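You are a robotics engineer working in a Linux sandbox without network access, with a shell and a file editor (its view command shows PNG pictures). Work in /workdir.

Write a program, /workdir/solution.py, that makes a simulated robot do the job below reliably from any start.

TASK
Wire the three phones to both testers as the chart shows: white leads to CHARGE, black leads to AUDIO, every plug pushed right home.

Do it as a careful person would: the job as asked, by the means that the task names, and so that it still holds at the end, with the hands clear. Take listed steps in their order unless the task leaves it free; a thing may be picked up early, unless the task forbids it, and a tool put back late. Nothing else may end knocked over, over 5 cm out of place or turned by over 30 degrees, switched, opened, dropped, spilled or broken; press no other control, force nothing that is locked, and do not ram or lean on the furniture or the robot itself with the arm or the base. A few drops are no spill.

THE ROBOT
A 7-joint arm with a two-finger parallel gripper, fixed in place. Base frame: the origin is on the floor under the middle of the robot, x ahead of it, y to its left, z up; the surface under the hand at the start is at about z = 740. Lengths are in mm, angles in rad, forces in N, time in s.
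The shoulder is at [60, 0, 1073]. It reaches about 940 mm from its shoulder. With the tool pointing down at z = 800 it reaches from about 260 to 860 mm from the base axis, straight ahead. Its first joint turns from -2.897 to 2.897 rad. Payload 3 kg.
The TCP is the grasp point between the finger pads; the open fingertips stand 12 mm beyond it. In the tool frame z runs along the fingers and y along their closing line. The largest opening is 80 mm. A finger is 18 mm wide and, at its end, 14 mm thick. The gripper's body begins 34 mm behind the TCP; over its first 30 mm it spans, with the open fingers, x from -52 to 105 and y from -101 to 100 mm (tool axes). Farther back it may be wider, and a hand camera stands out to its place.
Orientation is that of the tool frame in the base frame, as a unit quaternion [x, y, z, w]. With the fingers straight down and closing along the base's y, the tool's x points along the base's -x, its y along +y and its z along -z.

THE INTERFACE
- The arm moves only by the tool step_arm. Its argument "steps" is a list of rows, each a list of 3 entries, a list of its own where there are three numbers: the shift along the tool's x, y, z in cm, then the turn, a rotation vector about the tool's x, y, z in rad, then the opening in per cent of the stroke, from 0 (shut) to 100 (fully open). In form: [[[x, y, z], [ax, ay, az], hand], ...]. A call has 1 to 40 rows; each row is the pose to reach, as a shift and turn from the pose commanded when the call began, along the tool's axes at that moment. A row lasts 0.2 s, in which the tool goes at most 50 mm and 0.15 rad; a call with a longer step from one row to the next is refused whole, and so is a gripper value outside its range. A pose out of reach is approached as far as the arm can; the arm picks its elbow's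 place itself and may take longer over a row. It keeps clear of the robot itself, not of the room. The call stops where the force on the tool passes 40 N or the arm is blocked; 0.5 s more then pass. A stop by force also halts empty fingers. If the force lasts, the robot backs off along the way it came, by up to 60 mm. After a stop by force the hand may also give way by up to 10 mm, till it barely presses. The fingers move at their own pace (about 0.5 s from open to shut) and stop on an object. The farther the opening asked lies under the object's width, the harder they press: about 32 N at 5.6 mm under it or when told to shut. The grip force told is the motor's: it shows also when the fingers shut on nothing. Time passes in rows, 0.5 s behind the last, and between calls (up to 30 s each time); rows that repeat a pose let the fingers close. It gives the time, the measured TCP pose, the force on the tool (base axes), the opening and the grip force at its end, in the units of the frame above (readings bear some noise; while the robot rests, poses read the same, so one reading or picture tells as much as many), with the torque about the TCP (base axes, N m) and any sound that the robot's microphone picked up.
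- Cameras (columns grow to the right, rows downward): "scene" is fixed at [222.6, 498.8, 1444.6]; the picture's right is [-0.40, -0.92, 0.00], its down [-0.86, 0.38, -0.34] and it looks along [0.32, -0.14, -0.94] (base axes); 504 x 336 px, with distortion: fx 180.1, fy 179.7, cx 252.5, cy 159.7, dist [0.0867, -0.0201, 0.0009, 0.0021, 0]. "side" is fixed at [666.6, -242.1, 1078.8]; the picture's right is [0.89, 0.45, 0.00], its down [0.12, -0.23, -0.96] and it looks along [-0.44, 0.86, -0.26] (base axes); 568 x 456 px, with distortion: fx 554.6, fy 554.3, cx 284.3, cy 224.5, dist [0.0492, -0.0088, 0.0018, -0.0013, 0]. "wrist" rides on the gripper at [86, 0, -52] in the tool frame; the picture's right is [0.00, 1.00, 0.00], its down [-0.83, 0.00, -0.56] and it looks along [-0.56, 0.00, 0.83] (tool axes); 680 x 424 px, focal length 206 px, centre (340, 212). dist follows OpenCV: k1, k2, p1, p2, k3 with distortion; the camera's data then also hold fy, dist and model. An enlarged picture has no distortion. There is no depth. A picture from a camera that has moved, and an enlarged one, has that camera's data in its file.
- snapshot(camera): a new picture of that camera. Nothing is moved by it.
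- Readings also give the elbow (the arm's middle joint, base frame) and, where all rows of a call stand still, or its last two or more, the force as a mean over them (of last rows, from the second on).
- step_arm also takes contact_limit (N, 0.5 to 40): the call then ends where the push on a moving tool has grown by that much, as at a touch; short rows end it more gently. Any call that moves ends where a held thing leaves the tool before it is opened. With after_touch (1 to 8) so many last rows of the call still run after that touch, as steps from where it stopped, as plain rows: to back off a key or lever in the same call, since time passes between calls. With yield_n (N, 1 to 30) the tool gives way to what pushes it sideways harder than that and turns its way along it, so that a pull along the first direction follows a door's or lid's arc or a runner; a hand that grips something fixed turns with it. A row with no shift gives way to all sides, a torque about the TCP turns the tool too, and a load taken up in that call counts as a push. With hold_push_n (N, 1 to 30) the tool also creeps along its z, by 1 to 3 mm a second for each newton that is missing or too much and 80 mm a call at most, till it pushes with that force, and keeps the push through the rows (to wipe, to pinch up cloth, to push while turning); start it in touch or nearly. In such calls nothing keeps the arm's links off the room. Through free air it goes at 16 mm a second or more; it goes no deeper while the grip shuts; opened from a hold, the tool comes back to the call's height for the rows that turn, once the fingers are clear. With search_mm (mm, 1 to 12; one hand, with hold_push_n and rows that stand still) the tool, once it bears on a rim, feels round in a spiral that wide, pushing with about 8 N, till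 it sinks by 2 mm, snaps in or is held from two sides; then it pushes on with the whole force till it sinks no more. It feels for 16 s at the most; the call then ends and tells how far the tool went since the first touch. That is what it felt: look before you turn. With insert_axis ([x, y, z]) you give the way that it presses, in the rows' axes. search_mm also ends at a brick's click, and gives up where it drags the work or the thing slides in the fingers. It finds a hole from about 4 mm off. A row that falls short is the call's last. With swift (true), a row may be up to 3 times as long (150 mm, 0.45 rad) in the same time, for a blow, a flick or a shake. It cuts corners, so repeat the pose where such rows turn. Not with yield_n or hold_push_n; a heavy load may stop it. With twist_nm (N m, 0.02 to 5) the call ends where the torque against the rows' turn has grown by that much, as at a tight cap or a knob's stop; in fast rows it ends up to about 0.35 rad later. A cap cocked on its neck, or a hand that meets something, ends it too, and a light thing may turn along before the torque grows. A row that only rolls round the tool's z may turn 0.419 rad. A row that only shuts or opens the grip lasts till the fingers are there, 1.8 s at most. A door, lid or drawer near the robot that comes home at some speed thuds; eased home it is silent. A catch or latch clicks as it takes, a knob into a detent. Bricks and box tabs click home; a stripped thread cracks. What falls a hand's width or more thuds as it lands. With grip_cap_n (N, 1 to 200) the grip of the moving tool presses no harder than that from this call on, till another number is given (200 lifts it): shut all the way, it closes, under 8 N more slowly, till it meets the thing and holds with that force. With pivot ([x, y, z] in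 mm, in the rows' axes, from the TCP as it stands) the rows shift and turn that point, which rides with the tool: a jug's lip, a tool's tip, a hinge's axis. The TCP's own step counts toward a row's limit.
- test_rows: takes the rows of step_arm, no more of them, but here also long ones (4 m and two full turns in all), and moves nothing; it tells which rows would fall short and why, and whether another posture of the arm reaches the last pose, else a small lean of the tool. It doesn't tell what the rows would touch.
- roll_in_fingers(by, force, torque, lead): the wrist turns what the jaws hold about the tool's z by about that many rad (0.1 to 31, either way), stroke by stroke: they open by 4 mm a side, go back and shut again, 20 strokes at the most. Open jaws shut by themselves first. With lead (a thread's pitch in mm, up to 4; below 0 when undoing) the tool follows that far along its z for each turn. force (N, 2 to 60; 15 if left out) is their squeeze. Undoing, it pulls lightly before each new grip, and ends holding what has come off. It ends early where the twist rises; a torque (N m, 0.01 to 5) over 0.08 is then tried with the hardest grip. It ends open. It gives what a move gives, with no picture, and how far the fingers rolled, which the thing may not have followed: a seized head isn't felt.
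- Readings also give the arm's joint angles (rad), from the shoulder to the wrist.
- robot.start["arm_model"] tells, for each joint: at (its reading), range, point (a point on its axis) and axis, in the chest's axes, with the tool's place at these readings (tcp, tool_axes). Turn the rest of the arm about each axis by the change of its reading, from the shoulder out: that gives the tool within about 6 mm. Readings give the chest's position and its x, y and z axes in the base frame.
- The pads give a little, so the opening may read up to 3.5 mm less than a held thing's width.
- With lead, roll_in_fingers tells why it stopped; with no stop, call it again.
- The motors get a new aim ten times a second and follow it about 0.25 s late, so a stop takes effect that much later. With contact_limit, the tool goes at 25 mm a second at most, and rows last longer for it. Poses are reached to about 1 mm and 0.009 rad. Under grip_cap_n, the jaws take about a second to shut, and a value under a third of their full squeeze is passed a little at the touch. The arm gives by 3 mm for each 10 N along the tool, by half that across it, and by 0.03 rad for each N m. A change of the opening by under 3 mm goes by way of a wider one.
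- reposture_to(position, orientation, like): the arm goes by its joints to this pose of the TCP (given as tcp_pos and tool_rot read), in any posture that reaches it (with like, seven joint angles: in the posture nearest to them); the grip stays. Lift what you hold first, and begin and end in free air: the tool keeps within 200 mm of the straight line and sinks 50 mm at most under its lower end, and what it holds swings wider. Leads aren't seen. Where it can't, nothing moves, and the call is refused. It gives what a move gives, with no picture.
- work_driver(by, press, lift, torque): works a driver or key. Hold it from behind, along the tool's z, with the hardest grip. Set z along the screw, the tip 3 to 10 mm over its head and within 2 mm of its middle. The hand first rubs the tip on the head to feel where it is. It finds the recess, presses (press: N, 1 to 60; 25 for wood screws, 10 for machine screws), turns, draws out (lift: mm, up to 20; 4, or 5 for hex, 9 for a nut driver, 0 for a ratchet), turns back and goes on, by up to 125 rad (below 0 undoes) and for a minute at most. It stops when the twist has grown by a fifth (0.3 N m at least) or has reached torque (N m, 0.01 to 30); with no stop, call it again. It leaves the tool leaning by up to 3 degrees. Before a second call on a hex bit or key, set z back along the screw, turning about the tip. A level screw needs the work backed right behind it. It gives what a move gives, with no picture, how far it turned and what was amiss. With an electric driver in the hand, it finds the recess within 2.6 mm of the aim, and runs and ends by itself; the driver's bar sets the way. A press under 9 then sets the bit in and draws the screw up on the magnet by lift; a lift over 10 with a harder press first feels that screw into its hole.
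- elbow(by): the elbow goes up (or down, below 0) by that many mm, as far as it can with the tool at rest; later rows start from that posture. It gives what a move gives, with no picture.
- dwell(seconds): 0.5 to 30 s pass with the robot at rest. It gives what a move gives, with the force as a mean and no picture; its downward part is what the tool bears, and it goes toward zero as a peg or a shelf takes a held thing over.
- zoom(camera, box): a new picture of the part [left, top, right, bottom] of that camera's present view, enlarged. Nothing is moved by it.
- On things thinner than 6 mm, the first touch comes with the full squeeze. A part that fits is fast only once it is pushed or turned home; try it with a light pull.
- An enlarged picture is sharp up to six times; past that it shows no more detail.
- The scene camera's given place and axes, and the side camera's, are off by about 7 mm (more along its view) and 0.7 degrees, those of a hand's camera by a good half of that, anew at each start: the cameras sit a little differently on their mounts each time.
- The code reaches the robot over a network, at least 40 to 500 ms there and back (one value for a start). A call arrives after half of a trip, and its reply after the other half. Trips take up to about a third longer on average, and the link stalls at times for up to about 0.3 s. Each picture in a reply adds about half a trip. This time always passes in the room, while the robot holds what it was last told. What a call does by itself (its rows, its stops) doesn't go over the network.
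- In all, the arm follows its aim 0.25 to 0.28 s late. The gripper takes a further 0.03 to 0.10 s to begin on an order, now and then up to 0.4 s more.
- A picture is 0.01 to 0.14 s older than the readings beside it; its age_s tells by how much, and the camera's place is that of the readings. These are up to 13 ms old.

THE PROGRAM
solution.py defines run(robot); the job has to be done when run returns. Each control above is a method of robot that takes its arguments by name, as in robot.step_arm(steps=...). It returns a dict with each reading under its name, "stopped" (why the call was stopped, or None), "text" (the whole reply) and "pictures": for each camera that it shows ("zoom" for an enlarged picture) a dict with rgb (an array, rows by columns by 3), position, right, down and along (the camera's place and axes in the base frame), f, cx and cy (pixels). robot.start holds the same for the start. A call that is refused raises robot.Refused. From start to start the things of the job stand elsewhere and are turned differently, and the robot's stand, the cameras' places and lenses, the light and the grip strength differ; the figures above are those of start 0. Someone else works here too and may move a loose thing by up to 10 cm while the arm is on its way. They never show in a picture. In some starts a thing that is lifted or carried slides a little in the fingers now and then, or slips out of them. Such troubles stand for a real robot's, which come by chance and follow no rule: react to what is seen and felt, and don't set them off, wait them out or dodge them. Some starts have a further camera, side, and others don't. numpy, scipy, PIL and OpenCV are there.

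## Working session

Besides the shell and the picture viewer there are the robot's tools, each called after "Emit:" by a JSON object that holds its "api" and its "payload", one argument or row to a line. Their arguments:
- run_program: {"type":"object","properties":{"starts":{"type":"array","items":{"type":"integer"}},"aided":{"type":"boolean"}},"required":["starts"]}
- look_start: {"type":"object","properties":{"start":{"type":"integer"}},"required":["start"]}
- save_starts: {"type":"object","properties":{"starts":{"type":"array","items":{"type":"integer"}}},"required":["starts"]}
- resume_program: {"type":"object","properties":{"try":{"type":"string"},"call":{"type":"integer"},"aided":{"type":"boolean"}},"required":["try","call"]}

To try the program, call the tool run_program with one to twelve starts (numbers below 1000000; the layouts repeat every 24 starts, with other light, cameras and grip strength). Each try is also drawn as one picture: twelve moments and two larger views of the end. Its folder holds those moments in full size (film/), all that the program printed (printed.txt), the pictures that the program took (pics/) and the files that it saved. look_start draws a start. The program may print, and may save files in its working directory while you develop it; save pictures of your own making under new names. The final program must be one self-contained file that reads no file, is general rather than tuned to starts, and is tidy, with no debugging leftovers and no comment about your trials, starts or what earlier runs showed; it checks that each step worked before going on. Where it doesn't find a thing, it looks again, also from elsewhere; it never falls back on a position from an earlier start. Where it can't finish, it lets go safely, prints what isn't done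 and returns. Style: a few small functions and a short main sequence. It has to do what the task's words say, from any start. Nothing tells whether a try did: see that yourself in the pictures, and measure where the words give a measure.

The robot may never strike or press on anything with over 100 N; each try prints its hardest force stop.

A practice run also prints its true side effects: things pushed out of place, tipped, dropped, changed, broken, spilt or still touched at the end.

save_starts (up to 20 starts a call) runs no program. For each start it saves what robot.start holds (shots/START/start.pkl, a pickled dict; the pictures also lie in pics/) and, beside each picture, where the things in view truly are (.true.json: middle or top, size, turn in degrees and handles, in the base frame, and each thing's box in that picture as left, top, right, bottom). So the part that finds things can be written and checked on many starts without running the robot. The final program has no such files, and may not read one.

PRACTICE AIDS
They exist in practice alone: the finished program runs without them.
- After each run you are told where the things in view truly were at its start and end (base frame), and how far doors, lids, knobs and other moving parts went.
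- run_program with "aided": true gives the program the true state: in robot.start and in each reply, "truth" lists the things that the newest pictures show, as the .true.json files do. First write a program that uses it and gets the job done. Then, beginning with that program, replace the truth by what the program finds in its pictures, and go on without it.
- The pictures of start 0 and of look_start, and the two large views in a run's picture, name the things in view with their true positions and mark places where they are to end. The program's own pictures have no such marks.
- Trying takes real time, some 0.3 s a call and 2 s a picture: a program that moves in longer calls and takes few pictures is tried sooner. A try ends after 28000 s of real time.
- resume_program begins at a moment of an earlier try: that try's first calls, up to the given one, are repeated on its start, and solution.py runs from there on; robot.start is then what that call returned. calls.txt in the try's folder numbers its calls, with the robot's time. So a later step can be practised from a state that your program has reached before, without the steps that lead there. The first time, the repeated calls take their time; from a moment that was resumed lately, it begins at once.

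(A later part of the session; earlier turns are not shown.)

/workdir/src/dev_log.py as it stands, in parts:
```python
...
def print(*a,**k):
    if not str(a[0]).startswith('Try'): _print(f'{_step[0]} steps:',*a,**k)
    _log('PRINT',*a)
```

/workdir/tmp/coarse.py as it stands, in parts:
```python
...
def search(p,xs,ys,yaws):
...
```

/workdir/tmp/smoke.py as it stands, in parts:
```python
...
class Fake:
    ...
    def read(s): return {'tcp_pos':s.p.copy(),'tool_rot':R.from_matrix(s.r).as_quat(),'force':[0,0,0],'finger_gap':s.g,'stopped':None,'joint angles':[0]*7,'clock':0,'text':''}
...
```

```bash
cd /workdir && cat src/50_work.py
```

```text
# ---------------------------------------------------------------- handling

# A way to take hold: the hand's pose, the width between the fingers, the way in from the side, the
# range of the opening once they are shut, how the plug lies then, and whether it can go in so.
Hold = namedtuple("Hold", "pos rot width entry gaps plug square")


def grip_pose(point, heading, lean=0.0, level=0.0):
    """The pose that has the fingers' ends at a level, on either side of a point."""
    rot = tool_axes(heading, lean)
    return lifted(point, level + 3.5 + 7 * abs(lean)) - (FINGERTIP - 3.5) * rot[:, 2], rot


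def socket_lean(hand, socket):
    """The least lean with which the hand reaches a socket."""
    return next((lean for lean in (0, 0.1, 0.2) if hand.reaches(*grip_pose((-GRIP_BACK, socket[1]), 0, lean, 32))), 0.3)


def exact_plug(views, seen, eye):
    """The exact pose and kind of a plug that was seen from `eye`."""
    tops = [TopView(seen.front - 100, seen.front + 100, 0.5).add(view) for view in views]
    between, fits = (views[0].eye + views[1].eye) / 2, []
    for kind in (k for k, build in BUILDS.items() if build.colour == BUILDS[seen.kind].colour):
        fit = fit_plug(tops, replace(seen, kind=kind), 1.6, span(6, 1.5), span(0.18, 0.06), range(0, 36, 5), eye=eye)
        fits.append(fit_plug(tops, fit, 0.9, span(1.5, 0.5), span(0.06, 0.03), span(3, 1.5), between))
    best = max(fits, key=lambda fit: fit.score)
    fine = fit_plug(tops, best, 0.4, span(0.6, 0.3), span(0.03, 0.015), span(1.4, 0.7), between)
    clearest = max(fit_plug([top], best, 0.9, [0], [0]).score for top in tops)
    return replace(fine, score=(best.score + clearest) / 2)


def look_closer(hand, top, seen, plugs):
    """The plug as a close look shows it, and a map round it, with the others' metal tips drawn in."""
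    views = look_down(hand, lifted(seen.behind(45), seen.z), 200, 2.2, (50, -50), 0.27)
    plug = exact_plug(views, seen, top.eye(seen.front))
    near = stereo(views, plug.behind(45), plug.z)
    for other in plugs:
        if other is not seen and other.score > 0.5:
            near.draw("taken", [other.front, other.behind(2 - BUILDS[other.kind].tip)], 4, 1)
    return plug, near


def grip_spots(near, plug):
    """[(cost, point, heading, thickness)] on a plug and its cable; all else goes on the map as "other"."""
    build = BUILDS[plug.kind]
    cable, headings = cable_of(near, plug, 120)
    count = (np.minimum.accumulate(ndimage.maximum_filter1d(near.at(build.colour, cable), 3)) > 0.3).sum()
    near.maps["other"] = near.maps["taken"].copy()
    near.draw("other", [plug.behind(-4), plug.behind(build.length)], build.width + 4, 0)
    near.draw("other", [plug.behind(-build.tip), plug.root, *cable[:min(count, 8)]], 8, 0)
    return [(0, plug.grip, plug.heading, build.width), (20, plug.behind(4), plug.heading, build.width),
            *((18 + k / 2, cable[k], headings[k], CABLE_WIDTH) for k in range(1, count - 1, 2))]


def ways_in(near, point, heading):
    """[(cost, offset)] of places near a hold where the shut fingers come down, and the plug up, clear of cables."""
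    offsets = grid(span(52, 4), span(52, 4), [0])
    fingers = patch(point + offsets[:, :2], heading, span(12, 2), span(FINGER_THICKNESS + 4, 2))
    nose = patch(point + offsets[:, :2], heading, np.arange(14, 29, 2), span(8, 2))
    costs = (near.at("air", fingers).sum(1) + 0.4 * near.at("air", nose).sum(1)).clip(0, 30)
    costs += 0.2 * near.at("other", fingers).sum(1).clip(0, 25) + 0.15 * np.linalg.norm(offsets, axis=1)
    return [(costs[k], offsets[k]) for k in costs.argsort()]


def holds(hand, near, plug, socket, seated):
    """(cost, hold) for each way to take hold that the hand has room for. Shutting turns a thing square."""
    lying = plug.z - BUILDS[plug.kind].height / 2 < 2.5
    for cost, point, along, thickness in grip_spots(near, plug):
        thin, square = thickness == CABLE_WIDTH, cost == 0 and plug.z < 12
        level = (0 if thin else 1) if lying else plug.z - 3.5
        for skew, square in itertools.product(span(1.05 if thin else 0.6, 0.15), {square, False}):
            heading = along + skew if square else wrap(2 * (along + skew)) / 2
            width = thickness / np.cos(skew) + 18 * np.tan(abs(skew))
            least = socket_lean(hand, socket) if square else 0
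            poses = (grip_pose(point, heading, lean, level) for lean in (0, 0.1, 0.2, 0.3) if lean >= least)
            pose = next((pose for pose in poses if hand.can(*pose, seated)), None)
            if pose and point[0] > BENCH_FRONT:
                front = point + turn(Z, skew)[:2, :2] @ (plug.front - point)
                held = replace(plug, front=front, heading=wrap(plug.heading + skew))
                gaps = (0.8, 4.6) if thin else (thickness - 2.7, thickness + 1 if square else width + 1.5)
                crowd = clutter(near, point, heading, width, "taken" if thin else "other")
                yield (cost + 14 * (cost == 0 and not square) + 12 * abs(skew) + min(0.7 * crowd, 40 + 0.1 * crowd),
                       Hold(*pose, width, None, gaps, held, square))


def best_hold(hand, near, plug, socket, seated, misses):
    """The best way to take hold: of the plug so that it can go in, else of it or its cable, to move it."""
    least, best = np.inf, None
    for cost, hold in sorted(holds(hand, near, plug, socket, seated), key=lambda option: option[0]):
        cost += 12 * sum(np.linalg.norm(hold.pos - miss.pos) < 18 and np.allclose(hold.rot, miss.rot, atol=0.7)
                         and miss.square == hold.square for miss in misses)
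        if cost < least:
            effort, entry = next((way for way in ways_in(near, hold.pos[:2], bearing_of(-hold.rot[:, 0]))
                                  if hand.can(hold.pos + way[1] + HOVER * Z, hold.rot, seated)), (np.inf, None))
            if cost + effort < least:
                least, best = cost + effort, hold._replace(entry=entry)
    if best is None:
        raise Trouble("the plug cannot be reached")
    return best


def lower(hand, pos, past=0.0):
    """Come down gently to a point, or a little past it; how far above it the hand ends."""
    heights = [h for h in (8, 5, 3, 1.8, 0.8, 0, -0.6, -1.2) if -past <= h < hand.aim[0][2] - pos[2]]
    hand.go(*(pos + h * Z for h in heights), step=4.5, contact_limit=3)
    return hand.pos[2] - pos[2]


def pinch(hand, hold):
    """Take the hold. The fingers come in shut, so that no other cable gets between them."""
    over = hold.pos + HOVER * Z
    hand.move((lifted(over + hold.entry, 90), hold.rot), lifted(over + hold.entry, 65), opening=0)
    hand.move(over + hold.entry, over + hold.entry, over, step=8, contact_limit=8)
    for wider in (0, 9, 18):
        hand.move(over, opening=hold.width + 2 * GRIP_PLAY + wider, rest=2)
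        hand.settle(1.0)
        if lower(hand, hold.pos, 1.2 * (hold.gaps[0] < 1)) < 3.5:
            break
    else:
        raise Trouble("the fingers came down on something")
    hand.go(hand.aim[0] + 0.3 * Z * hand.force[2].clip(0, 6))
    hand.go(opening=0, rest=4)
    if not hold.gaps[0] < hand.gap < hold.gaps[1]:
        raise Trouble(f"the fingers shut to {hand.gap} mm")


def let_go(hand):
    """Open a little and draw the fingers up and back; if a cable pulls, open wide and move off it."""
    if hand.opening == 0:
        hand.go(opening=hand.gap + 4.3, rest=2)
    hand.go(hand.aim[0] + 16 * Z - 5 * X, step=8)
    for aside in (0, 15, -15):
        hand.go(opening=70 if aside else 35)
        if aside:
            slack = lifted(hand.aim[0], min(hand.aim[0][2], 55))
            hand.go(slack + aside * hand.aim[1][:, 1] - 5 * X, step=10, contact_limit=10)
        if hand.aim[0][2] >= 100 or hand.go(lifted(hand.aim[0], 100), step=10, contact_limit=6):
            return


def carry(hand, hold, pos, rot):
    """Draw the held lead out the way the fingers came in, and take it over the cables to a pose."""
    hand.go(hand.aim[0] + HOVER * Z, step=5)
    out = hand.aim[0] + hold.entry if hold else hand.aim[0]
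    start_rot, high = hand.aim[1], lifted(out, CARRY_HEIGHT)
    clear = high + min(-45 - high[0], 0) * X
    if not hand.go(out, high, clear, (lifted(pos, CARRY_HEIGHT), rot), pos, step=20, contact_limit=8):
        if hand.gap > 0.8:
            here = hand.aim[0]
            hand.go((lifted(clear, here[2]), start_rot) if here[2] > 65 else here, lifted(out, here[2]), step=20)
            lower(hand, out - 5 * Z)
        raise Trouble("the lead is caught, or has slipped out")


def set_aside(hand, top, hold, plug, seated):
    """Bring the held lead to where its plug can be gripped squarely, and put it down."""
    (pos, rot), width, pivot = hand.aim, BUILDS[plug.kind].width, plug.behind(190)
    floor, places = FINGERTIP + 5 + 7 * np.hypot(*rot[:2, 2]), []
    trailing = ramp(np.linalg.norm(pos[:2] - plug.grip), 20, 60)
    top.draw("taken", [plug.front, plug.root], width + 3, 0)
    for grip in grid(np.arange(-255, -59, 15), plug.grip[1] + span(150, 15), [0])[:, :2]:
        shift, ahead = np.linalg.norm(grip - plug.grip), bearing_of(grip - pivot)
        spin = turn(Z, np.clip(wrap(ahead - plug.heading), *np.array([-2.2, 2.2]) - bearing_of(-rot[:, 0])))
        end = lifted(grip + (spin @ (pos - lifted(plug.grip, 0)))[:2], floor)
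        if shift > 25 and abs(grip[1]) < 320 and end[0] > BENCH_FRONT and hand.can(end, spin @ rot, seated):
            square = hand.can(*grip_pose(grip + [12, 0], ahead, 0.1), seated)
            swept = top.at("taken", patch(np.linspace(plug.grip, grip, int(shift)), plug.heading, span(12, 1), [0])).sum()
            crowd = (clutter(top, grip, ahead, width + 10) + clutter(top, grip, ahead, width - 20)
                     + clutter(top, end[:2], ahead, 0) / 2 + trailing * swept)
            places.append((shift + abs(np.linalg.norm(grip - pivot) - 176) + 25 * abs(ahead) + 300 * (not square)
                           + min(crowd, 200), end, spin @ rot))
    if not places:
        raise Trouble("there is no room for the plug")
    _, end, end_rot = min(places, key=lambda place: place[0])
    carry(hand, hold, end + 8 * Z, end_rot)
    lower(hand, end)


def push(hand, distance, force=16.0):
    """Push toward the rig until something stops the hand firmly, and ease off."""
    hand.go(hand.aim[0] + distance * X, step=1.5, contact_limit=max(force + min(hand.force[0], 0), 3))
    hand.go(hand.aim[0] + 0.2 * min(hand.force[0] + 3, 0) * X)


def insert(hand, socket, front):
    """Push the held plug in till it snaps; `front` is its body's front in the tool frame. True if it went in."""
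    def standing_out():
        return -(hand.pos + hand.rot @ front)[0]

    tip = BUILDS[socket[0]].tip
    hand.heard.discard("snap")
    hand.go(hand.aim[0] + (standing_out() + 6) * X, step=2, contact_limit=5)
    for force in (16, 20, 24):
        if force > 16 or standing_out() > tip - 1.5:
            hand.go(hand.aim[0] - 1 * X)
            hand.go(rest=3, hold_push_n=10, search_mm=4 + (force - 16) / 4, insert_axis=(X @ hand.aim[1]).tolist())
            hand.aim = hand.pos, hand.aim[1]
        push(hand, max(standing_out(), 0) + 9, force)
        if "snap" in hand.heard:
            return True
    return standing_out() < tip - 4


def plug_in(hand, top, hold, socket, seated):
    """Carry the held plug to its socket and push it home; if it will not go in, put it down."""
    plug, build, gap = hold.plug, BUILDS[hold.plug.kind], hand.gap
    height = plug.z if plug.z - build.height / 2 > 1.5 else build.height / 2
    front = (lifted(plug.front, height) - hand.pos) @ hand.rot * [1, 0, 1]
    rot = turn(Z, -plug.heading) @ hold.rot
    ready = mouth(socket) - (build.tip + 6) * X - rot @ front
    carry(hand, hold, ready + [-25, 0, 18], rot)
    hand.move(ready - 8 * X, step=12, rest=2)
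    hand.move(ready, rest=2)
    hand.settle()
    if abs(hand.gap - gap) > 1.5:
        raise Trouble("the plug slipped out")
    if not insert(hand, socket, front):
        hand.move(ready - 15 * X, step=4)
        set_aside(hand, top, None, Plug(plug.kind, (hand.aim[0] + rot @ front)[:2], 0.0), seated)
        raise Trouble("the plug did not go in")


def gap_in_view(view, socket):
    """How far the plug in a socket stands out from home, or None if there is no plug."""
    build = BUILDS[socket[0]]
    top = TopView((-100, socket[1] - 50), (0, socket[1] + 50), 0.25, SOCKET_HEIGHT).add(view)
    xs = np.arange(-build.length - 22, -12, 0.25)
    xs = xs[top.at("seen", np.c_[xs, 0 * xs + socket[1]]) == 1]
    widths = 0.25 * top.at(build.colour, sheet(socket[1] * Y, X, Y, xs, span(build.width / 2 + 1, 0.25))[..., :2]).sum(0)
    slope = (-build.length - view.eye[0]) / (view.eye[2] - SOCKET_HEIGHT)
    rear = 0.5 - build.length - (0 if socket[0] == "jack" else 0.35 * build.height * slope)
    gaps = np.arange(-1.5, build.tip + 1, 0.1)
    models = np.interp(xs + gaps[:, None] - rear, [-BOOT - 0.3, -BOOT + 0.3, -0.4, 0.4], [CABLE_WIDTH, 4.4, 5.4, build.width])
    scales = (np.median(widths / models, axis=1, keepdims=True)).clip(0.85, 1.05)
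    gap = gaps[((scales * models - widths) ** 2).clip(0, build.width ** 2 / 4).sum(1).argmin()]
    body, boot = widths[xs > rear - gap], widths[abs(xs - rear + gap + 5) < 3]
    return gap if len(body) and np.median(body) > 0.7 * build.width and np.median(boot) > 2 else None


def seat_gap(hand, socket):
    """The gap of a socket's plug; one that is not seen is sought from the sides too."""
    views = (look_down(hand, mouth(socket) - 30 * X, 200, 4.5, (side,))[0] for side in (0, 40, -40))
    return next((gap for gap in (gap_in_view(view, socket) for view in views) if gap is not None), None)


def grip_boot(hand, socket, gap):
    """Grip the plug in a socket by its boot; True if the fingers have it."""
    lean = socket_lean(hand, socket)
    pos, rot = grip_pose((-gap - BUILDS[socket[0]].length - 11 - 8 * lean, socket[1]), 0, lean, SOCKET_HEIGHT - 4)
    hand.move((pos + 60 * Z, rot), pos + 12 * Z, opening=14, rest=2)
    hand.settle()
    return lower(hand, pos) < 3 and hand.go(opening=0, rest=4) and hand.gap > 0.8


def push_again(hand, socket, gap):
    """Push home a plug that stands out of its socket."""
    if grip_boot(hand, socket, gap):
        push(hand, gap + 9)
    let_go(hand)


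def draw_out(hand, top, socket):
    """Unplug a lead and lift it, which draws its other end out into the open; gives the hold on it."""
    spots = grid([-190], socket[1] + span(195, 15), [0])[:, :2]
    spots = spots[abs(spots[:, 1]) < 280]
    spot = spots[top.at("taken", patch(spots, 0, span(70, 2), span(44, 2))).sum(1).argmin()]
    if not grip_boot(hand, socket, 0):
        raise Trouble("the plug in the socket could not be gripped")
    out, rot = hand.aim[0] - 35 * X, hand.aim[1]
    hand.move(out, step=3)
    clear = lifted(out - 20 * X, CARRY_HEIGHT)
    hand.go(clear, lifted(spot, CARRY_HEIGHT), lifted(spot, DRAW_HEIGHT), step=20, contact_limit=8)
    hand.move(clear, out, step=15, rest=2)
    return Hold(out, rot, 0, np.zeros(3), None, Plug(socket[0], np.array([-35, socket[1]]), 0.0, SOCKET_HEIGHT), True)


def is_home(hand, socket):
    """Look whether the socket has a plug, and push that home if it stands out."""
    gap = seat_gap(hand, socket)
    for allowed in (1.1, 1.4, 1.4):
        if gap is not None and gap > allowed:
            push_again(hand, socket, gap)
            gap = seat_gap(hand, socket)
    return gap is not None
```

```bash
cd /workdir && cat src/60_main.py; ls src; cat src/dev_*.py
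```

```text
# ---------------------------------------------------------------- the job

class Job:
    """What is known so far: the filled sockets, which ends belong together, and what did not work."""

    def __init__(self, hand, links):
        self.hand, self.links = hand, links
        self.seated, self.tried = set(), set()
        self.leads, self.doubts, self.misses = [], [], []
        self.idle = self.stalled = 0  # steps since a plug was last taken, and since one last went in

    def check_sockets(self):
        """Look at every socket that has had a plug; True if all twelve are filled."""
        self.hand.heard.discard("pop")
        self.seated = {socket for socket in SOCKETS if socket in self.tried and is_home(self.hand, socket)}
        return len(self.seated) == len(SOCKETS)

    def look_over(self):
        """A map of the bench, and the loose plugs on it."""
        self.idle, self.stalled = self.idle + 1, self.stalled + 1
        if self.idle % 4 == 0:
            self.doubts = []
        top, plugs, more = survey(self.hand, self.seated, self.doubts, (90, 0, -90)[self.idle % 3])
        if more or self.idle % 4 == 3 or "pop" in self.hand.heard:
            self.check_sockets()
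            plugs = loose_plugs(top, self.seated, self.doubts)[0]
        return top, plugs

    def take(self, top, seen, plugs, socket):
        """Look closely at a plug and take hold of it."""
        plug, near = look_closer(self.hand, top, seen, plugs)
        real = plug.score > 0.54 - 0.025 * self.idle
        if plug.kind != seen.kind or not real:
            self.doubts.append((seen, replace(plug, score=plug.score * real)))
            raise Trouble("the plug is not where it was")
        hold = best_hold(self.hand, near, plug, socket, self.seated, self.misses)
        self.idle = 0
        self.misses.append(hold)
        pinch(self.hand, hold)
        return hold

    def seat(self, top, hold, socket):
        """Put the held plug into its socket, let go and see that it is in."""
        self.tried.add(socket)
        self.seated.discard(socket)
        plug_in(self.hand, top, hold, socket, self.seated)
        let_go(self.hand)
        if "snap" not in self.hand.heard and not is_home(self.hand, socket):
            raise Trouble("the plug did not stay in")
        self.seated.add(socket)

    def step(self):
        """Put one plug in, or bring one to where it can be gripped."""
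        top, plugs = self.look_over()
        begun = [a for link in self.links for a, b in (link, link[::-1]) if a in self.seated and b not in self.seated]
        if begun and self.stalled % 5 == 0:
            socket = begun[self.stalled // 5 % len(begun)]
            return self.seat(top, draw_out(self.hand, top, socket), socket)
        leads = pair_up(top, plugs, self.links, self.seated, self.leads)
        self.leads += leads
        seen, socket = (next_move(top, leads, self.links, self.seated, self.misses)
                        or odd_move(plugs, self.links, self.seated))
        hold = self.take(top, seen, plugs, socket)
        if hold.square:
            self.seat(top, hold, socket)
            self.leads = [tuple(socket if end is seen else end for end in lead) for lead in self.leads]
            self.misses.pop()
            self.stalled = 0
        else:
            set_aside(self.hand, top, hold, hold.plug, self.seated)
            let_go(self.hand)

    def wire(self):
        for _ in range(MAX_STEPS):
            try:
                if len(self.seated) == len(SOCKETS) and self.check_sockets():
                    return
                self.step()
            except (Trouble, self.hand.robot.Refused) as trouble:
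                print("Trying again:", trouble)
                let_go(self.hand)
        raise Trouble(f"these sockets are still empty: {[s for s in SOCKETS if s not in self.seated]}")


def run(robot):
    hand = Hand(robot)
    try:
        find_rig(hand)
        Job(hand, read_chart(hand, calibrate(hand))).wire()
        print("All twelve plugs are home.")
    except (Trouble, robot.Refused) as trouble:
        print("Not done:", trouble)
    hand.rise(200)
00_head.py
10_hand.py
20_rig.py
30_leads.py
40_plan.py
50_work.py
60_main.py
dev_common.py
dev_force.py
dev_gather.py
dev_log.py
dev_resume.py
# ---- development only
import pickle as _pk, time as _time, functools as _ft
from PIL import Image as _Im
np.set_printoptions(precision=2, suppress=True, linewidth=170)
def _save_view(name, v, **extra):
    _Im.fromarray(v.rgb).save(name + '.png', compress_level=3)
    _pk.dump(dict(picture={k: x for k, x in v.picture.items() if k != 'rgb'}, eye=v.eye, axes=v.axes, **extra), open(name + '.pkl', 'wb'))
def _trace(name, show=lambda r: r):
    f = globals()[name]
    @_ft.wraps(f)
    def g(*a, **k):
        t = _time.process_time(); r = f(*a, **k)
        print(f'  [{name} {_time.process_time()-t:.1f}s]', show(r)); return r
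    globals()[name] = g
_logf=None
def _log(*a):
    global _logf
    if _logf is None: _logf=open('log.txt','w')
    _logf.write(' '.join(map(str,a))+'\n'); _logf.flush()
_ncall=[0]
def _why(s): return '' if not s else 'touch' if 'changed by as much' in s else 'STOP '+s[:160]
class _Spy:
    def __init__(s,robot): s._r=robot; s.start=robot.start; s.Refused=robot.Refused; s.hand=None; s.truth=robot.start.get('truth')
    def __getattr__(s,name):
        f=getattr(s._r,name)
        def g(**k):
            r=f(**k); _ncall[0]+=1
            if r.get('truth'): s.truth=r['truth']
            if name not in('zoom','snapshot','test_rows') and s.hand:
                h=s.hand; old=h.reading; h.reading=r
                o=' '.join(f'{a[:7]}={np.round(b,1)}' for a,b in k.items() if a not in('steps','position','orientation'))
                hd=np.degrees(np.arctan2(h.rot[0,1]*-1,h.rot[1,1]))
                _log(f"{_ncall[0]} t{r['clock']:.0f} {name[:6]} n{len(k.get('steps',[]))} {o or ''} pos {np.round(h.pos,1)} h{hd:.0f} F {np.round(h.force,1)} gap {h.gap} J {np.round(r['joint angles'],1)} {_why(r['stopped'])} {r.get('sound') or ''}")
                if 'search_mm' in k or 'heard' in r['text'] or 'sound' in r['text']: _log('   TEXT',' | '.join(l for l in r['text'].split('\n') if not l.startswith(('clock','tcp','tool_','force','moment','finger','gripper','joint','elbow','chest'))))
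                h.reading=old
            return r
        return g
_Hand_init=Hand.__init__
def _init(self,robot):
    spy=_Spy(robot); spy.hand=self; _Hand_init(self,spy)
Hand.__init__=_init
_look_over=Job.look_over; _forced=set()
def _lo(self):
    n=len(self.seated)
    if n in (9,11) and n not in _forced: _forced.add(n); self.stalled=4
    return _look_over(self)
Job.look_over=_lo
_trace('match_rig', lambda r:round(float(r[0]),2)); _trace('best_order', lambda r: round(float(r[1]),2))
def run(robot):
    t=_time.time()
    hand = Hand(robot)
    find_rig(hand)
    views = calibrate(hand); print('fine', hand.origin, np.degrees(np.arctan2(hand.axes[1,0],hand.axes[0,0])), hand.mount[:3], np.degrees(hand.mount[3:]), 'shoulder', hand.shoulder)
    print([(a[1],b[1]) for a,b in read_chart(hand, views)])
    _pk.dump((hand.origin,hand.axes,hand.mount,hand.shoulder),open('frame.pkl','wb'))
    for name,y in (('c',0),('r',-170)):
        rot=tool_axes(0,-0.27)
        pos=np.array([-200.,y,305])-rot@CAMERA_PLACE
        hand.go((pos,rot),opening=0,rest=3)
        for i,b in enumerate(([0,0,250,156],[215,0,465,156],[430,0,680,156],[60,140,350,321],[330,140,620,321])): _save_view(f's_{name}{i}',hand.look(box=b))
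    _pk.dump(robot.snapshot(camera='wrist').get('truth'),open('truth.pkl','wb'))
    print('real',_time.time()-t)
MAX_STEPS=34
def _fmt(e): return f'{e.kind[0]}({e.front[0]:.0f},{e.front[1]:.0f},{np.degrees(e.heading):.0f}|{e.score*100:.0f})' if isinstance(e,Plug) else f'[{e[0][0]}{e[1]:.0f}]'
def _hook(name, after=None, before=None):
    f=globals()[name]
    def g(*a,**k):
        if before: before(*a,**k)
        t=_time.process_time()
        try: r=f(*a,**k)
        except Trouble as e: _log(f'!! {name}: {e}'); raise
        if after: after(r,_time.process_time()-t,*a,**k)
        return r
    globals()[name]=g
_H=[None]; _tag=['x']; _step=[0]
_look=Hand.look
def _look2(self,*a,**k):
    v=_look(self,*a,**k); _H[0]=self
    _pk.dump(dict(picture={k: x for k, x in v.picture.items() if k != 'rgb'}, eye=v.eye, axes=v.axes, pos=self.pos, rot=self.rot, truth=_truth(self), rgb=cv2.imencode('.jpg',v.rgb,[1,97,cv2.IMWRITE_JPEG_SAMPLING_FACTOR,cv2.IMWRITE_JPEG_SAMPLING_FACTOR_444])[1]), open(f'v{_step[0]:02d}_{_ncall[0]:04d}_{_tag[0]}.pkl','wb'))
    return v
Hand.look=_look2
def _truth(h):
    out=[]
    for t in h.robot.truth or []:
        if 'plug' in t['name']:
            c=(np.array(t['centre'])-h.origin)@h.axes; out.append((t['name'].split()[0],c,wrap(np.radians(t['yaw']+90)-np.arctan2(h.axes[1,0],h.axes[0,0])),t['tilt']))
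    return out
def _near_truth(h,p):
    T=_truth(h)
    if not T: return ''
    n,c,hd,tilt=min(T,key=lambda t:np.linalg.norm(t[1][:2]-p[:2])); f=c[:2]+{'wide':11.5,'slim':11,'black':8}[n]*towards(hd)
    return f' TRUE {n} front {np.round(f,1)} z{c[2]:.1f} h{np.degrees(hd):.0f} tilt{tilt}' if np.linalg.norm(c[:2]-p[:2])<25 else ''
def _settag(t):
    def f(*a,**k): _tag[0]=t
    return f
def _sv(hand,seated,doubts,y):
    _tag[0]='survey'; _step[0]+=1; _log(f'===== step {_step[0]} call {_ncall[0]} seated',' '.join(_fmt(s) for s in SOCKETS if s in seated),'y',y); _pk.dump((hand.origin,hand.axes,hand.mount,hand.shoulder,set(seated)),open(f'f{_step[0]:02d}.pkl','wb'))
_hook('survey',before=_sv,after=lambda r,t,*a,**k:_log(f'** survey {t:.1f}s',' '.join(map(_fmt,r[1])),'extra' if r[2] else ''))
_hook('pair_up',after=lambda r,t,*a:_log(f'** leads {t:.1f}s',' '.join(_fmt(a)+'~'+_fmt(b) for a,b in r)))
_hook('next_move',after=lambda r,t,*a:r and _log(f'** move',_fmt(r[0]),'->',_fmt(r[1])))
_hook('odd_move',after=lambda r,t,*a:_log(f'** move',_fmt(r[0]),'->',_fmt(r[1]),'ODD'))
_hook('look_closer',before=_settag('hover'),after=lambda r,t,h,top,p,*a:_log(f'** exact {t:.1f}s',_fmt(r[0]),np.round(r[0].front,1),f'z {r[0].z:.1f} p 0',_near_truth(h,r[0].grip)))
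_hook('best_hold',after=lambda r,t,h,near,p,*a:_log(f'** hold {t:.1f}s','SQUARE' if r.square else 'cable' if r.gaps[0]<1 else 'plug',np.round(r.pos),f'h{np.degrees(bearing_of(-r.rot[:,0])):.0f} lean {np.hypot(*r.rot[:2,2]):.1f} skew {wrap(r.plug.heading-p.heading):.2f} w{r.width:.1f} entry',r.entry[:2],'clutter',round(float(clutter(near,r.pos[:2],bearing_of(-r.rot[:,0]),r.width,'other')))))
_hook('set_aside',before=lambda *a:_log('** set_aside',_fmt(a[3])),after=lambda r,t,h,*a:_log(f'** put down {t:.1f}s',np.round(h.pos)))
_hook('plug_in'); _hook('carry'); _hook('draw_out',before=lambda h,top,s:_log('** draw out',_fmt(s)))
_hook('push_again',before=lambda h,s,g:_log('** push again',_fmt(s),round(g,1)))
def _pinched(r,t,h,hold):
    _tag[0]='grip'; h.look(h.pos+h.rot@[0,0,9],6); _log('** gripped gap',h.gap,'above',round(h.pos[2]-hold.pos[2],1),_near_truth(h,h.pos))
_hook('pinch',after=_pinched)
def _pre(h,s,front):
    _tag[0]='held'; h.look(h.pos+h.rot@[0,0,9],6); _log('** ready:',_fmt(s),'front at',np.round(h.pos+h.rot@front-[0,s[1],35],1),_near_truth(h,h.pos))
_hook('insert',before=_pre,after=lambda r,t,h,s,front:_log('** pushed',r,'snap' in h.heard,np.round(h.pos+h.rot@front-[0,s[1],35],1)))
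_hook('seat_gap',before=_settag('seat'))
_hook('gap_in_view',after=lambda r,t,v,s:_log('** seat',_fmt(s),r if r is None else round(r,2),_near_truth(_H[0],mouth(s)-[10,0,0])))
_hook('calibrate',after=lambda r,t,h:_log('** frame',h.origin,h.mount[:3],np.degrees(h.mount[3:]),h.shoulder))
_hook('read_chart',after=lambda r,t,*a:_log('** links',[(a[1],b[1]) for a,b in r]))
_print=print
def print(*a,**k):
    if not str(a[0]).startswith('Try'): _print(f'{_step[0]} steps:',*a,**k)
    _log('PRINT',*a)

MAX_STEPS=4
def run(robot):
    robot.start.setdefault("arm_model",dict(point=[[0,0,0]])); robot.start.setdefault("chest position",[0,0,0])
    hand=Hand(robot); hand.set_frame(np.array([335.6905860395451, 632.8759649000662, 740.0]),0.7856252602307965); hand.mount=np.array([1.7897962612141796, 2.660329668745338, 1.573286000712348, -0.011666144203476479, -0.0047798114433518024, 0.0005811277088308045]); hand.shoulder=np.array([-642.5109102007856, -252.4222978502003, 332.9000000000001])
    job=Job(hand,[(('wide', 166.0), ('slim', 89.0)), (('wide', 230.0), ('slim', 3.0)), (('wide', 198.0), ('slim', -83.0)), (('jack', -198.0), ('jack', 62.0)), (('jack', -230.0), ('jack', -24.0)), (('jack', -166.0), ('jack', -110.0))])
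    job.seated={('jack', -166.0), ('jack', -24.0), ('jack', -198.0), ('wide', 166.0), ('slim', 89.0), ('wide', 230.0), ('wide', 198.0), ('slim', -83.0), ('jack', -110.0), ('slim', 3.0), ('jack', -230.0)}; job.tried=set(job.seated); job.stalled=4
    try: job.wire(); print("All twelve plugs are home.")
    except Trouble as t: print("Not done:",t)
```

```bash
cd /workdir/tmp && python steps.py '021_start*' | cut -c1-230 | head -150
```

```text
##### 021_start25 15 steps ['PRINT All twelve plugs are home.']
6 j(-67,-50,-30|96)>[j-198] x97 S S 
10 DRAW [s3] POP S 
11 [s3]1.1 PUSH w(-147,164,69|88)>[w230] x95 sk-0.60 e-20,12 c5 S S S pushed False False  !the plug did not go in (10 seats)
14 DRAW [j-24] POP S 
##### 021_start28 15 steps ['PRINT All twelve plugs are home.']
10 DRAW [j-230] POP 
11 j(-79,-81,4|98)>[j-24] x98@z7.0 e8,12  S S (9 seats)
13 DRAW [w198] POP 
14 [w230]1.2 PUSH [w166]1.0 s(-121,204,45|62)>[s-83] x96 CABLE sk-0.15 e28,-8 c1 (12 seats)
15 s(-104,170,34|90)>[s-83] x96 sk0.60 e-28,24 c26 S [w166]1.2 PUSH (13 seats)
##### 021_start29 19 steps ['PRINT All twelve plugs are home.']
10 DRAW [s3] POP 
12 j(69,-323,-11|99)>[j-198] x96 CABLE  
13 j(-41,-287,15|67)>[j-198] ODD x98 sk0.60 c2 S S 
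14 DRAW [j-198] POP S 
15 j(-117,-203,-47|56)>[j62] x61 sk0.30 e-24,-4  POP !the lead is caught, or has slipped o (11 seats)
16 [w230]0.9 [j62]None [j62]None [j62]None [j-230]None [j-230]None [j-230]None j(-116,-168,-6|68)>[j62] x79 sk-0.60 e-24,-4 c10 !the fingers came down on something (16 seats)
17 j(-14,-240,-32|62)>[j-230] x71 CABLE sk0.15 e-8,-28  
19 j(-100,-292,-86|53)>[j-230] x85 sk-0.15  S S (12 seats)
##### 021_start31 17 steps ['PRINT All twelve plugs are home.']
9 j(-28,-142,41|76)>[j-110] x95 CABLE sk-0.30  
10 j(33,-285,19|92)>[j-166] x97 CABLE  
12 DRAW [j-166] POP 
14 j(43,-328,-6|98)>[j-198] ODD x94 CABLE sk0.30  
15 j(-56,-251,52|78)>[j-198] ODD x98 
16 DRAW [j-198] POP 
17 j(-55,-127,-23|56)>[j62] x80@z8.5 sk-0.15 e-16,-20 c6 S S S (23 seats)
##### 021_start32 16 steps ['PRINT All twelve plugs are home.']
10 DRAW [j-110] POP 
12 j(24,-281,-15|100)>[j-198] x97 CABLE  
14 DRAW [j62] POP S 
15 j(-183,34,-77|97)>[j-198] x85 PLUG sk-0.60 c6 (11 seats)
##### 021_start36 34 steps ["PRINT Not done: these sockets are still empty: [('wide', 198.0), ('slim', -83.0)]"]
10 DRAW [j-24] POP S 
12 w(-84,150,11|75)>[w198] x99 CABLE sk-0.15 e32,20  
13 s(-111,62,-58|99)>[s-83] ODD x78@z9.2 sk-0.45 e24,0 c71 S S S pushed True False  [s-83]None [s-83]None [s-83]None 
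14 s(-85,39,39|62)>[s-83] ODD x84@z10.1 CABLE sk0.90 e-24,-12 c4 POP !the lead is caught, or has slipped o 
15 [s89]None [s89]None [s89]None [s-83]None [s-83]None [s-83]None s(-27,88,15|100)>[s89] x100 CABLE  (15 seats)
16 DRAW [w166] POP S 
17 [s89]None [s89]None [s89]None [s-83]None [s-83]None [s-83]None s(-145,62,-41|37)>[s89] x25 (15 seats)
18 [s89]None [s89]None [s89]None [s-83]None [s-83]None [s-83]None s(-121,36,-32|63)>[s89] x73 sk-0.60 e-28,4 c23 S (15 seats)
19 s(-65,-25,-69|91)>[s-83] ODD x75@z13.6 PLUG sk-0.30 e-8,-8 c2 !the fingers shut to 0.2 mm 
20 s(-64,-25,-54|97)>[s-83] ODD x85@z6.5 CABLE e-4,-8 c1 !the lead is caught, or has slipped o 
21 s(-70,-19,-120|50)>[s-83] ODD x30 
22 s(-68,-13,-116|75)>[s-83] ODD x26@z9.8 
23 [s3]2.4 PUSH [s-83]None [s-83]None [s-83]None w(-52,62,-172|63)>[w198] ODD x74@z6.9 PLUG sk0.15 e-32,0  !the fingers shut to 13.3 mm (14 seats)
24 s(-66,-27,-116|87)>[s-83] ODD x35 
25 w(-24,72,32|49)>[w198] ODD x44@z7.7 
26 [s-83]None [s-83]None [s-83]None s(-68,-27,-129|64)>[s-83] ODD x32 (13 seats)
27 s(-66,-26,-116|85)>[s-83] ODD x34 
28 w(-21,73,32|50)>[w198] ODD x38@z10.0 
29 s(-68,-27,-129|59)>[s-83] ODD x34 
30 [s-83]None [s-83]None [s-83]None s(-156,378,6|36)>[s-83] ODD x0@z35.7 (13 seats)
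31 s(-65,-24,-107|97)>[s-83] ODD x57 PLUG sk-0.60 e-4,-20 c100 !the fingers shut to 5.9 mm 
32 s(-63,-23,-120|69)>[s-83] ODD x35@z7.9 
33 s(-62,-19,-112|90)>[s-83] ODD x52@z6.9 CABLE sk-1.05 e-24,20 c17 !the fingers came down on something 
34 w(-49,55,-157|81)>[w198] ODD x60@z15.0 
##### 021_start38 15 steps ['PRINT All twelve plugs are home.']
10 DRAW [s3] POP 
12 j(57,-331,-34|97)>[j-198] x98 CABLE  
13 j(-66,-296,-60|89)>[j-198] x93@z7.0 sk0.45  S S 
14 DRAW [j-198] POP 
15 [w230]1.0 j(-76,-236,19|67)>[j62] x96 e-4,-8  [w230]1.0 (23 seats)
##### 021_start43 24 steps ['PRINT All twelve plugs are home.']
3 s(-34,154,-22|99)>[s89] x100 e0,-8 c95 !the fingers came down on something 
4 s(-33,155,-19|98)>[s89] x100 CABLE sk0.75 e-12,-20  POP !the lead is caught, or has slipped o 
5 EXTRA [w230]9.9 PUSH [w230]9.9 PUSH [w230]9.9 PUSH [w230]9.9 j(-81,-130,-11|88)>[j-110] x96 (5 seats)
6 EXTRA [w230]9.9 PUSH [w230]9.9 PUSH [w230]9.9 PUSH [w230]9.9 j(-68,-174,9|81)>[j-166] x97 (6 seats)
7 EXTRA [w230]9.9 PUSH [w230]9.9 PUSH [w230]9.9 PUSH [w230]9.9 j(-75,-226,-4|75)>[j62] x89 (7 seats)
8 EXTRA [w230]9.9 PUSH [w230]9.9 PUSH [w230]9.9 PUSH [w230]9.9 j(-84,-266,-60|87)>[j-198] x92 sk0.30  S S S (8 seats)
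10 EXTRA [w230]9.9 PUSH [w230]9.9 PUSH [w230]9.9 PUSH [w230]9.9 j(-82,-67,49|91)>[j-24] x97 (10 seats)
11 EXTRA [w230]9.9 PUSH [w230]9.9 PUSH [w230]9.9 PUSH [w230]9.9 s(-50,180,6|65)>[s-83] x89 CABLE sk-0.15 e-8,-12  (11 seats)
12 s(-57,176,17|73)>[s89] x100 sk0.60 e8,-12 c24 !the fingers shut to 1.5 mm 
13 s(-54,183,34|65)>[s-83] x87 CABLE sk0.15 c7 
14 EXTRA [w230]None [w230]None [w230]None w(-12,175,52|75)>[w230] x100 CABLE sk-0.15 e8,-20 c2 (10 seats)
15 DRAW [s3] POP 
16 [w230]None [w230]None [w230]None w(-134,-43,15|95)>[w230] x90 sk-0.60 e0,-4 c53 S S S pushed False False  !the plug did not go in (10 seats)
19 DRAW [s-83] POP S 
22 DRAW [w166] POP 
##### 021_start45 14 steps ['PRINT All twelve plugs are home.']
3 j(-107,-50,-11|96)>[j-24] x95 S S 
10 DRAW [w166] POP 
13 DRAW [j-198] POP 
14 j(-135,-202,-28|89)>[j62] x90 e-4,-12 c11 S S (23 seats)
##### 021_start46 34 steps ["PRINT Not done: these sockets are still empty: [('jack', -24.0)]"]
7 w(70,332,26|77)>[w198] x100 CABLE e-4,-4  
8 w(-27,305,-19|60)>[w198] x92 CABLE e8,20 c1 !the fingers shut to 0.0 mm 
9 w(-26,305,-23|61)>[w198] x96 CABLE e12,-4  
12 w(-49,281,-41|62)>[w198] x97 sk0.45 e-8,-8 c3 !the fingers shut to 20.5 mm 
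13 s(-27,291,-15|79)>[s-83] x99 CABLE sk-0.15 e16,12  
14 s(-46,322,-4|85)>[s-83] x99 sk0.45 e0,8 c11 !the fingers shut to 0.1 mm 
16 DRAW [w198] POP 
17 [w166]0.9 s(-101,187,19|87)>[s-83] x86 sk0.30 e-24,20 c2 S (9 seats)
19 DRAW [j-198] POP 
20 [w230]0.9 [w166]1.4 PUSH j(-111,-226,-52|48)>[j62] x79 sk-0.60 e-20,12 c19 STOP !the fingers came down on something (12 seats)
21 j(-104,-209,-52|38)>[j62] x59 sk0.30 e16,24 c8 !the lead is caught, or has slipped o 
22 STOP POP STOP POP [w230]1.0 [s-83]1.1 PUSH [s-83]1.4 PUSH [j62]None [j62]None [j62]None [j-24]None [j-24]None [j-24]None [j-230]None [j-230]None [j-230]None j(-71,-168,17|70)>[j62] x93 e4,-16  S S (20 seats)
23 j(-44,61,109|74)>[j-230] ODD x78@z10.6 !the plug cannot be reached 
24 j(-42,57,112|69)>[j-230] ODD x76@z9.2 !the plug cannot be reached 
25 [w230]1.0 [s3]None [s3]None [s3]None [j-24]None [j-24]None [j-24]None [j-230]None [j-230]None [j-230]None j(-42,53,108|83)>[j-230] ODD x75@z9.1 !the plug cannot be reached (18 seats)
27 DRAW [w230] POP POP 
28 [s3]None [s3]None [s3]None [j62]13.7 PUSH [j62]14.5 PUSH [j62]14.9 PUSH [j62]14.7 [j-24]None [j-24]None [j-24]None [j-230]None [j-230]None [j-230]None s(-185,49,-49|99)>[s3] x100 sk0.45 c2 (21 seats)
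29 j(-114,102,84|66)>[j-230] ODD x67 sk-0.15 e0,28  POP !the lead is caught, or has slipped o 
30 EXTRA [s89]None [s89]None [s89]None [j-24]None [j-24]None [j-24]None [j-230]None [j-230]None [j-230]None s(-80,104,97|87)>[s89] x100 e4,-4  S (18 seats)
31 j(-111,116,49|93)>[j-230] ODD x93@z6.5 e4,16 c4 S S 
32 !no plug was found for the empty sock 
33 j(-38,66,-152|41)>[j-24] ODD x35@z9.2 
34 [s89]1.6 PUSH [j-24]None [j-24]None [j-24]None j(-71,-45,-123|27)>[j-24] ODD x16@z30.7 (15 seats)
##### 021_start55 15 steps ['PRINT All twelve plugs are home.']
9 j(-26,-143,39|87)>[j-110] x96 CABLE sk-0.45 e-8,20  !the fingers shut to 7.7 mm 
11 DRAW [j-166] POP 
12 [w198]0.9 [j-166]14.9 PUSH j(-102,-236,-49|81)>[j-110] x90 (10 seats)
13 j(-48,-173,11|53)>[j-198] ODD x57 sk0.15 e-4,-12  STOP S S 
14 DRAW [j-198] THUD POP 
15 [w198]0.9 j(-86,-63,146|45)>[j62] ODD x54 sk-0.45 e0,40  [w198]1.0 (23 seats)
##### 021_start62 17 steps ['PRINT All twelve plugs are home.']
3 j(-64,-117,-28|93)>[j-110] x79@z7.1 S S 
10 DRAW [s3] POP S 
11 [s3]1.2 PUSH w(-93,191,52|57)>[w230] x81 e-20,8 c1 !the fingers came down on something (10 seats)
13 j(56,-331,-32|95)>[j-198] x95 CABLE  
14 j(30,-261,-11|86)>[j-198] ODD x53 CABLE e-8,-20  
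15 j(-92,-306,-30|85)>[j-198] ODD x91 
16 DRAW [j-198] POP 
17 j(-165,-155,-45|38)>[j62] ODD x69@z8.5 e0,-4 c19 (23 seats)
```

```bash
cd /workdir && ls; cat tmp/ed.py; cat tmp/steps.py | head -60; nproc
```

```text
__pycache__
build.sh
dev.py
pics
runs
shots
solution.py
src
src_v1
src_v2
src_v3
src_v4
start0
tmp
def sub(path, old, new):
    path='/workdir/src/'+path
    s=open(path).read(); assert s.count(old)==1,(path,old,s.count(old)); open(path,'w').write(s.replace(old,new))
def between(path, a, b, new):
    path='/workdir/src/'+path
    s=open(path).read(); i=s.index(a); j=s.index(b,i) if b else len(s); open(path,'w').write(s[:i]+new+s[j:])
H,A,R,L,P,W,M='00_head.py 10_hand.py 20_rig.py 30_leads.py 40_plan.py 50_work.py 60_main.py'.split()
import sys,re,glob
for a in sys.argv[1:]:
  for d in sorted(glob.glob('/workdir/runs/'+a.split(':')[0]),key=lambda s:(len(s),s)):
    if not glob.glob(d+'/log.txt'): continue
    lo,hi=map(int,a.split(':')[1].split('-')) if ':' in a else (0,999)
    blks=open(d+'/log.txt').read().split('===== step ')[1:]
    print('#####',d.split('/')[-1],len(blks),'steps',[l for l in blks[-1].split('\n') if l.startswith('PRINT')][-1:] if blks else '')
    for blk in blks:
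        n=int(blk.split()[0]); out=[]; odd=False
        if not lo<=n<=hi: continue
        seats=[]
        for l in blk.split('\n'):
            k=len(out)
            if l.startswith('** survey') and 'extra' in l: out.append('EXTRA')
            if l.startswith('** seat'):
                p=l.split(); seats.append(1)
                if p[3]=='None' or float(p[3])>0.8: out.append(p[2]+p[3])
            if l.startswith('!!') and (not out or l.split(': ')[1][:30] not in out[-1]): out.append('!'+l.split(': ')[1][:36])
            if l.startswith('** draw out'): out.append('DRAW'+l[11:])
            if l.startswith('** push again'): out.append('PUSH')
            if 'search_' in l and 'TEXT' not in l: out.append('S') if 'S' in out or ':' in a else (out.append('S'),(k:=k+1))
            if 'STOP' in l and 'search_' not in l: out.append('STOP')
            if 'TEXT' in l and ' pop' in l: out.append('POP')
            if 'TEXT' in l and 'thud' in l: out.append('THUD')
            if l.startswith('** pushed') and 'True True' not in l: out.append(l[3:22].split('[')[0])
            if 'ODD' in l or l.startswith('** hold') and 'SQUARE' not in l: odd=True
            odd|=len(out)>k
            if l.startswith('** move'): out.append(l[8:].replace(' -> ','>'))
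            if l.startswith('** exact'):
                m=re.search(r'\|(\d+)\).* z ([-\d.]+) p (\S+)',l); out.append('x'+m[1]+('' if float(m[2])<6.5 else '@z'+m[2])+('' if float(m[3])==0 else 'p'+m[3]))
            if l.startswith('** hold'):
                m=re.search(r'(SQUARE|cable|plug) \[(.*?)\] h(\S+) lean (\S+) skew (\S+) w(\S+) entry \[(.*?)\] clutter (\d+)',l); e=[round(float(x)) for x in m[7].split()]
                out.append(('' if m[1]=='SQUARE' else m[1].upper()+' ')+(f'sk{m[5]} ' if float(m[5]) else '')+(f'e{e[0]},{e[1]} ' if any(e) else '')+(f'c{m[8]}' if m[8]!='0' else ''))
        if odd or ':' in a: print(n,' '.join(o for o in out if o), f'({len(seats)} seats)' if len(seats)>3 else '')
2
```

```bash
cd /workdir/tmp && cat > st.py <<'E'
import sys,re,glob,numpy as np
rows=[]
for d in sorted(glob.glob('/workdir/runs/01[6-9]_start*')+glob.glob('/workdir/runs/02[1-9]_start*')):
    if not glob.glob(d+'/log.txt'): continue
    for blk in open(d+'/log.txt').read().split('===== step ')[1:]:
        n=int(blk.split()[0]); L=blk.split('\n')
        h=[l for l in L if l.startswith('** hold')]
        g=[i for i,l in enumerate(L) if l.startswith('** gripped')]
        e=[l for l in L if l.startswith('** exact')]
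        if not(h and g and e): continue
        m=re.search(r'(SQUARE|cable|plug) \[(.*?)\] h(\S+) lean (\S+) skew (\S+) w(\S+) entry \[(.*?)\] clutter (\d+)',h[0])
        if not m: continue
        x=re.search(r' (\w)\(.*\|(\d+)\).* z ([-\d.]+) p',e[0])
        F=lambda l:np.array([float(v) for v in re.search(r'F \[(.*?)\]',l)[1].split()])
        pre=[l for l in L[:g[0]] if ' step_a' in l]
        after=L[g[0]:]
        out=('CAUGHT ' if any('caught' in l for l in after) else '')+('POP ' if any(' pop' in l for l in after) else '')+'S'*sum('search_' in l and 'TEXT' not in l for l in after)+(' NOTIN' if any('pushed' in l and 'True True' not in l for l in after) else '')+(' SLIP' if any('slipped out' in l and 'caught' not in l for l in after) else '')
        rows.append((m[1],x[1],float(L[g[0]].split()[3]),float(L[g[0]].split()[5]),F(pre[-1])[2]-F(pre[-2])[2],F(pre[-1])[2],int(x[2]),float(x[3]),float(m[5]),int(m[8]),out,d.split('/')[-1].replace('_start',':')+':'+str(n)))
import pickle; pickle.dump(rows,open('rows.pkl','wb'))
for ty in ('SQUARE','cable','plug'):
  for k in 'wsj':
    R=[r for r in rows if r[0]==ty and r[1]==k]
    if not R: continue
    ok=[r for r in R if r[10] in('',)]
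    print(ty,k,len(R),'clean',len(ok))
    if ok:
        for name,i in(('gap',2),('above',3),('dF',4),('F',5)): print('   ',name,np.percentile([r[i] for r in ok],[0,2,50,98,100]).round(1))
    for r in R:
        if r[10] and (ty!='SQUARE' or r[10] not in('S','SS') or r[9]>20): print('     gap%.1f ab%.1f dF%.1f F%.1f x%d z%.1f sk%.2f c%d %s %s'%r[2:])
E
python st.py
```

```text
SQUARE w 122 clean 74
    gap [14.4 14.5 14.9 15.3 15.5]
    above [-1.3 -0.9  0.   1.   2.5]
    dF [-1.4 -0.9  0.   1.8  2. ]
    F [-0.2 -0.2  0.   1.2  1.9]
     gap14.7 ab2.2 dF-0.5 F0.6 x69 z2.8 sk-0.30 c0 CAUGHT  017:1:5
     gap14.8 ab-0.2 dF0.1 F-0.0 x100 z2.7 sk-0.45 c0 SS NOTIN 018:26:13
     gap15.6 ab0.1 dF-0.1 F0.0 x95 z5.1 sk-0.60 c5 SSS NOTIN 021:25:11
     gap15.2 ab-0.6 dF0.3 F0.2 x98 z3.5 sk0.15 c28 S 021:29:11
     gap15.3 ab2.2 dF1.2 F2.1 x90 z6.3 sk-0.60 c53 SSS NOTIN 021:43:16
SQUARE s 124 clean 94
    gap [10.5 10.5 10.9 11.1 11.2]
    above [-1.1 -1.   0.   1.1  1.3]
    dF [-1.  -0.8  0.   1.3  1.9]
    F [-0.3 -0.2 -0.   0.6  1.6]
     gap10.7 ab2.5 dF-0.2 F0.4 x96 z4.3 sk0.60 c26 S 021:28:15
     gap11.1 ab-0.2 dF-0.8 F-0.0 x78 z9.2 sk-0.45 c71 SSS NOTIN 021:36:13
     gap10.9 ab2.3 dF-0.5 F0.4 x73 z2.8 sk-0.60 c23 S 021:36:18
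SQUARE j 241 clean 186
    gap [6.4 6.5 6.9 7.7 8. ]
    above [-1.2 -1.   0.   1.3  2.2]
    dF [-1.3 -0.8  0.   1.   1.3]
    F [-0.3 -0.2  0.   1.1  1.6]
     gap7.7 ab0.0 dF0.0 F-0.2 x87 z8.5 sk0.00 c53 SS 017:12:17
     gap7.4 ab-0.5 dF-0.1 F0.1 x84 z5.7 sk-0.60 c1 SSS 018:31:23
     gap7.3 ab0.3 dF0.0 F-0.1 x70 z7.1 sk0.00 c0 SSS 018:33:16
     gap7.0 ab0.2 dF-0.1 F0.4 x87 z5.5 sk-0.60 c0 POP  019:45:14
     gap7.2 ab-0.4 dF0.0 F-0.1 x69 z7.9 sk-0.30 c0 SSS 019:52:14
     gap6.9 ab-0.7 dF-0.2 F0.1 x91 z3.6 sk0.45 c0 SSS 019:62:15
     gap8.2 ab1.0 dF1.8 F2.0 x61 z0.5 sk0.30 c0 CAUGHT POP  021:29:15
     gap6.6 ab-0.4 dF0.2 F-0.1 x80 z8.5 sk-0.15 c6 SSS 021:31:17
     gap6.9 ab-0.5 dF-0.2 F-0.2 x92 z3.5 sk0.30 c0 SSS 021:43:8
     gap7.1 ab2.1 dF4.4 F4.4 x59 z6.4 sk0.30 c8 CAUGHT  021:46:21
     gap8.0 ab0.1 dF-0.7 F0.2 x67 z0.6 sk-0.15 c0 CAUGHT POP  021:46:29
cable w 12 clean 12
    gap [1.8 1.8 2.  3.3 3.5]
    above [-0.3 -0.3 -0.   3.3  3.3]
    dF [-0.9 -0.9 -0.1  0.5  0.6]
    F [-0.1 -0.1  0.1  2.3  2.8]
cable s 14 clean 11
    gap [1.5 1.5 2.2 3.1 3.1]
    above [-0.4 -0.4  0.   2.4  2.9]
    dF [-1.2 -1.1  0.1  0.9  0.9]
    F [0.  0.  0.4 2.8 2.8]
     gap2.4 ab-0.6 dF0.8 F0.6 x84 z10.1 sk0.90 c4 CAUGHT POP  021:36:14
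     gap2.3 ab-0.6 dF-0.1 F0.1 x85 z6.5 sk0.00 c1 CAUGHT  021:36:20
     gap3.0 ab3.0 dF-0.8 F0.4 x100 z2.7 sk0.75 c0 CAUGHT POP  021:43:4
cable j 38 clean 36
    gap [1.4 1.4 2.1 3.6 3.8]
    above [-1.4 -1.3  0.   3.7  5. ]
    dF [-1.5 -1.5 -0.1  2.4  2.5]
    F [-0.2 -0.1  0.1  2.6  4. ]
     gap2.5 ab3.3 dF0.0 F0.2 x91 z3.6 sk-0.45 c2 CAUGHT  019:55:7
     gap1.1 ab2.2 dF1.0 F1.5 x89 z6.3 sk-0.75 c32 CAUGHT  019:55:19
plug w 2 clean 2
    gap [14.8 14.8 14.8 14.9 14.9]
    above [0.4 0.4 0.4 0.5 0.5]
    dF [-0.6 -0.6 -0.3 -0.   0. ]
    F [-0.1 -0.1 -0.  -0.   0. ]
plug s 1 clean 1
    gap [10.9 10.9 10.9 10.9 10.9]
    above [0.1 0.1 0.1 0.1 0.1]
    dF [0.3 0.3 0.3 0.3 0.3]
    F [0.1 0.1 0.1 0.1 0.1]
plug j 3 clean 3
    gap [6.5 6.5 6.9 8.  8. ]
    above [0.4 0.4 0.6 0.7 0.7]
    dF [-0.3 -0.3  0.2  0.4  0.4]
    F [-0.3 -0.3  0.1  0.2  0.2]
```

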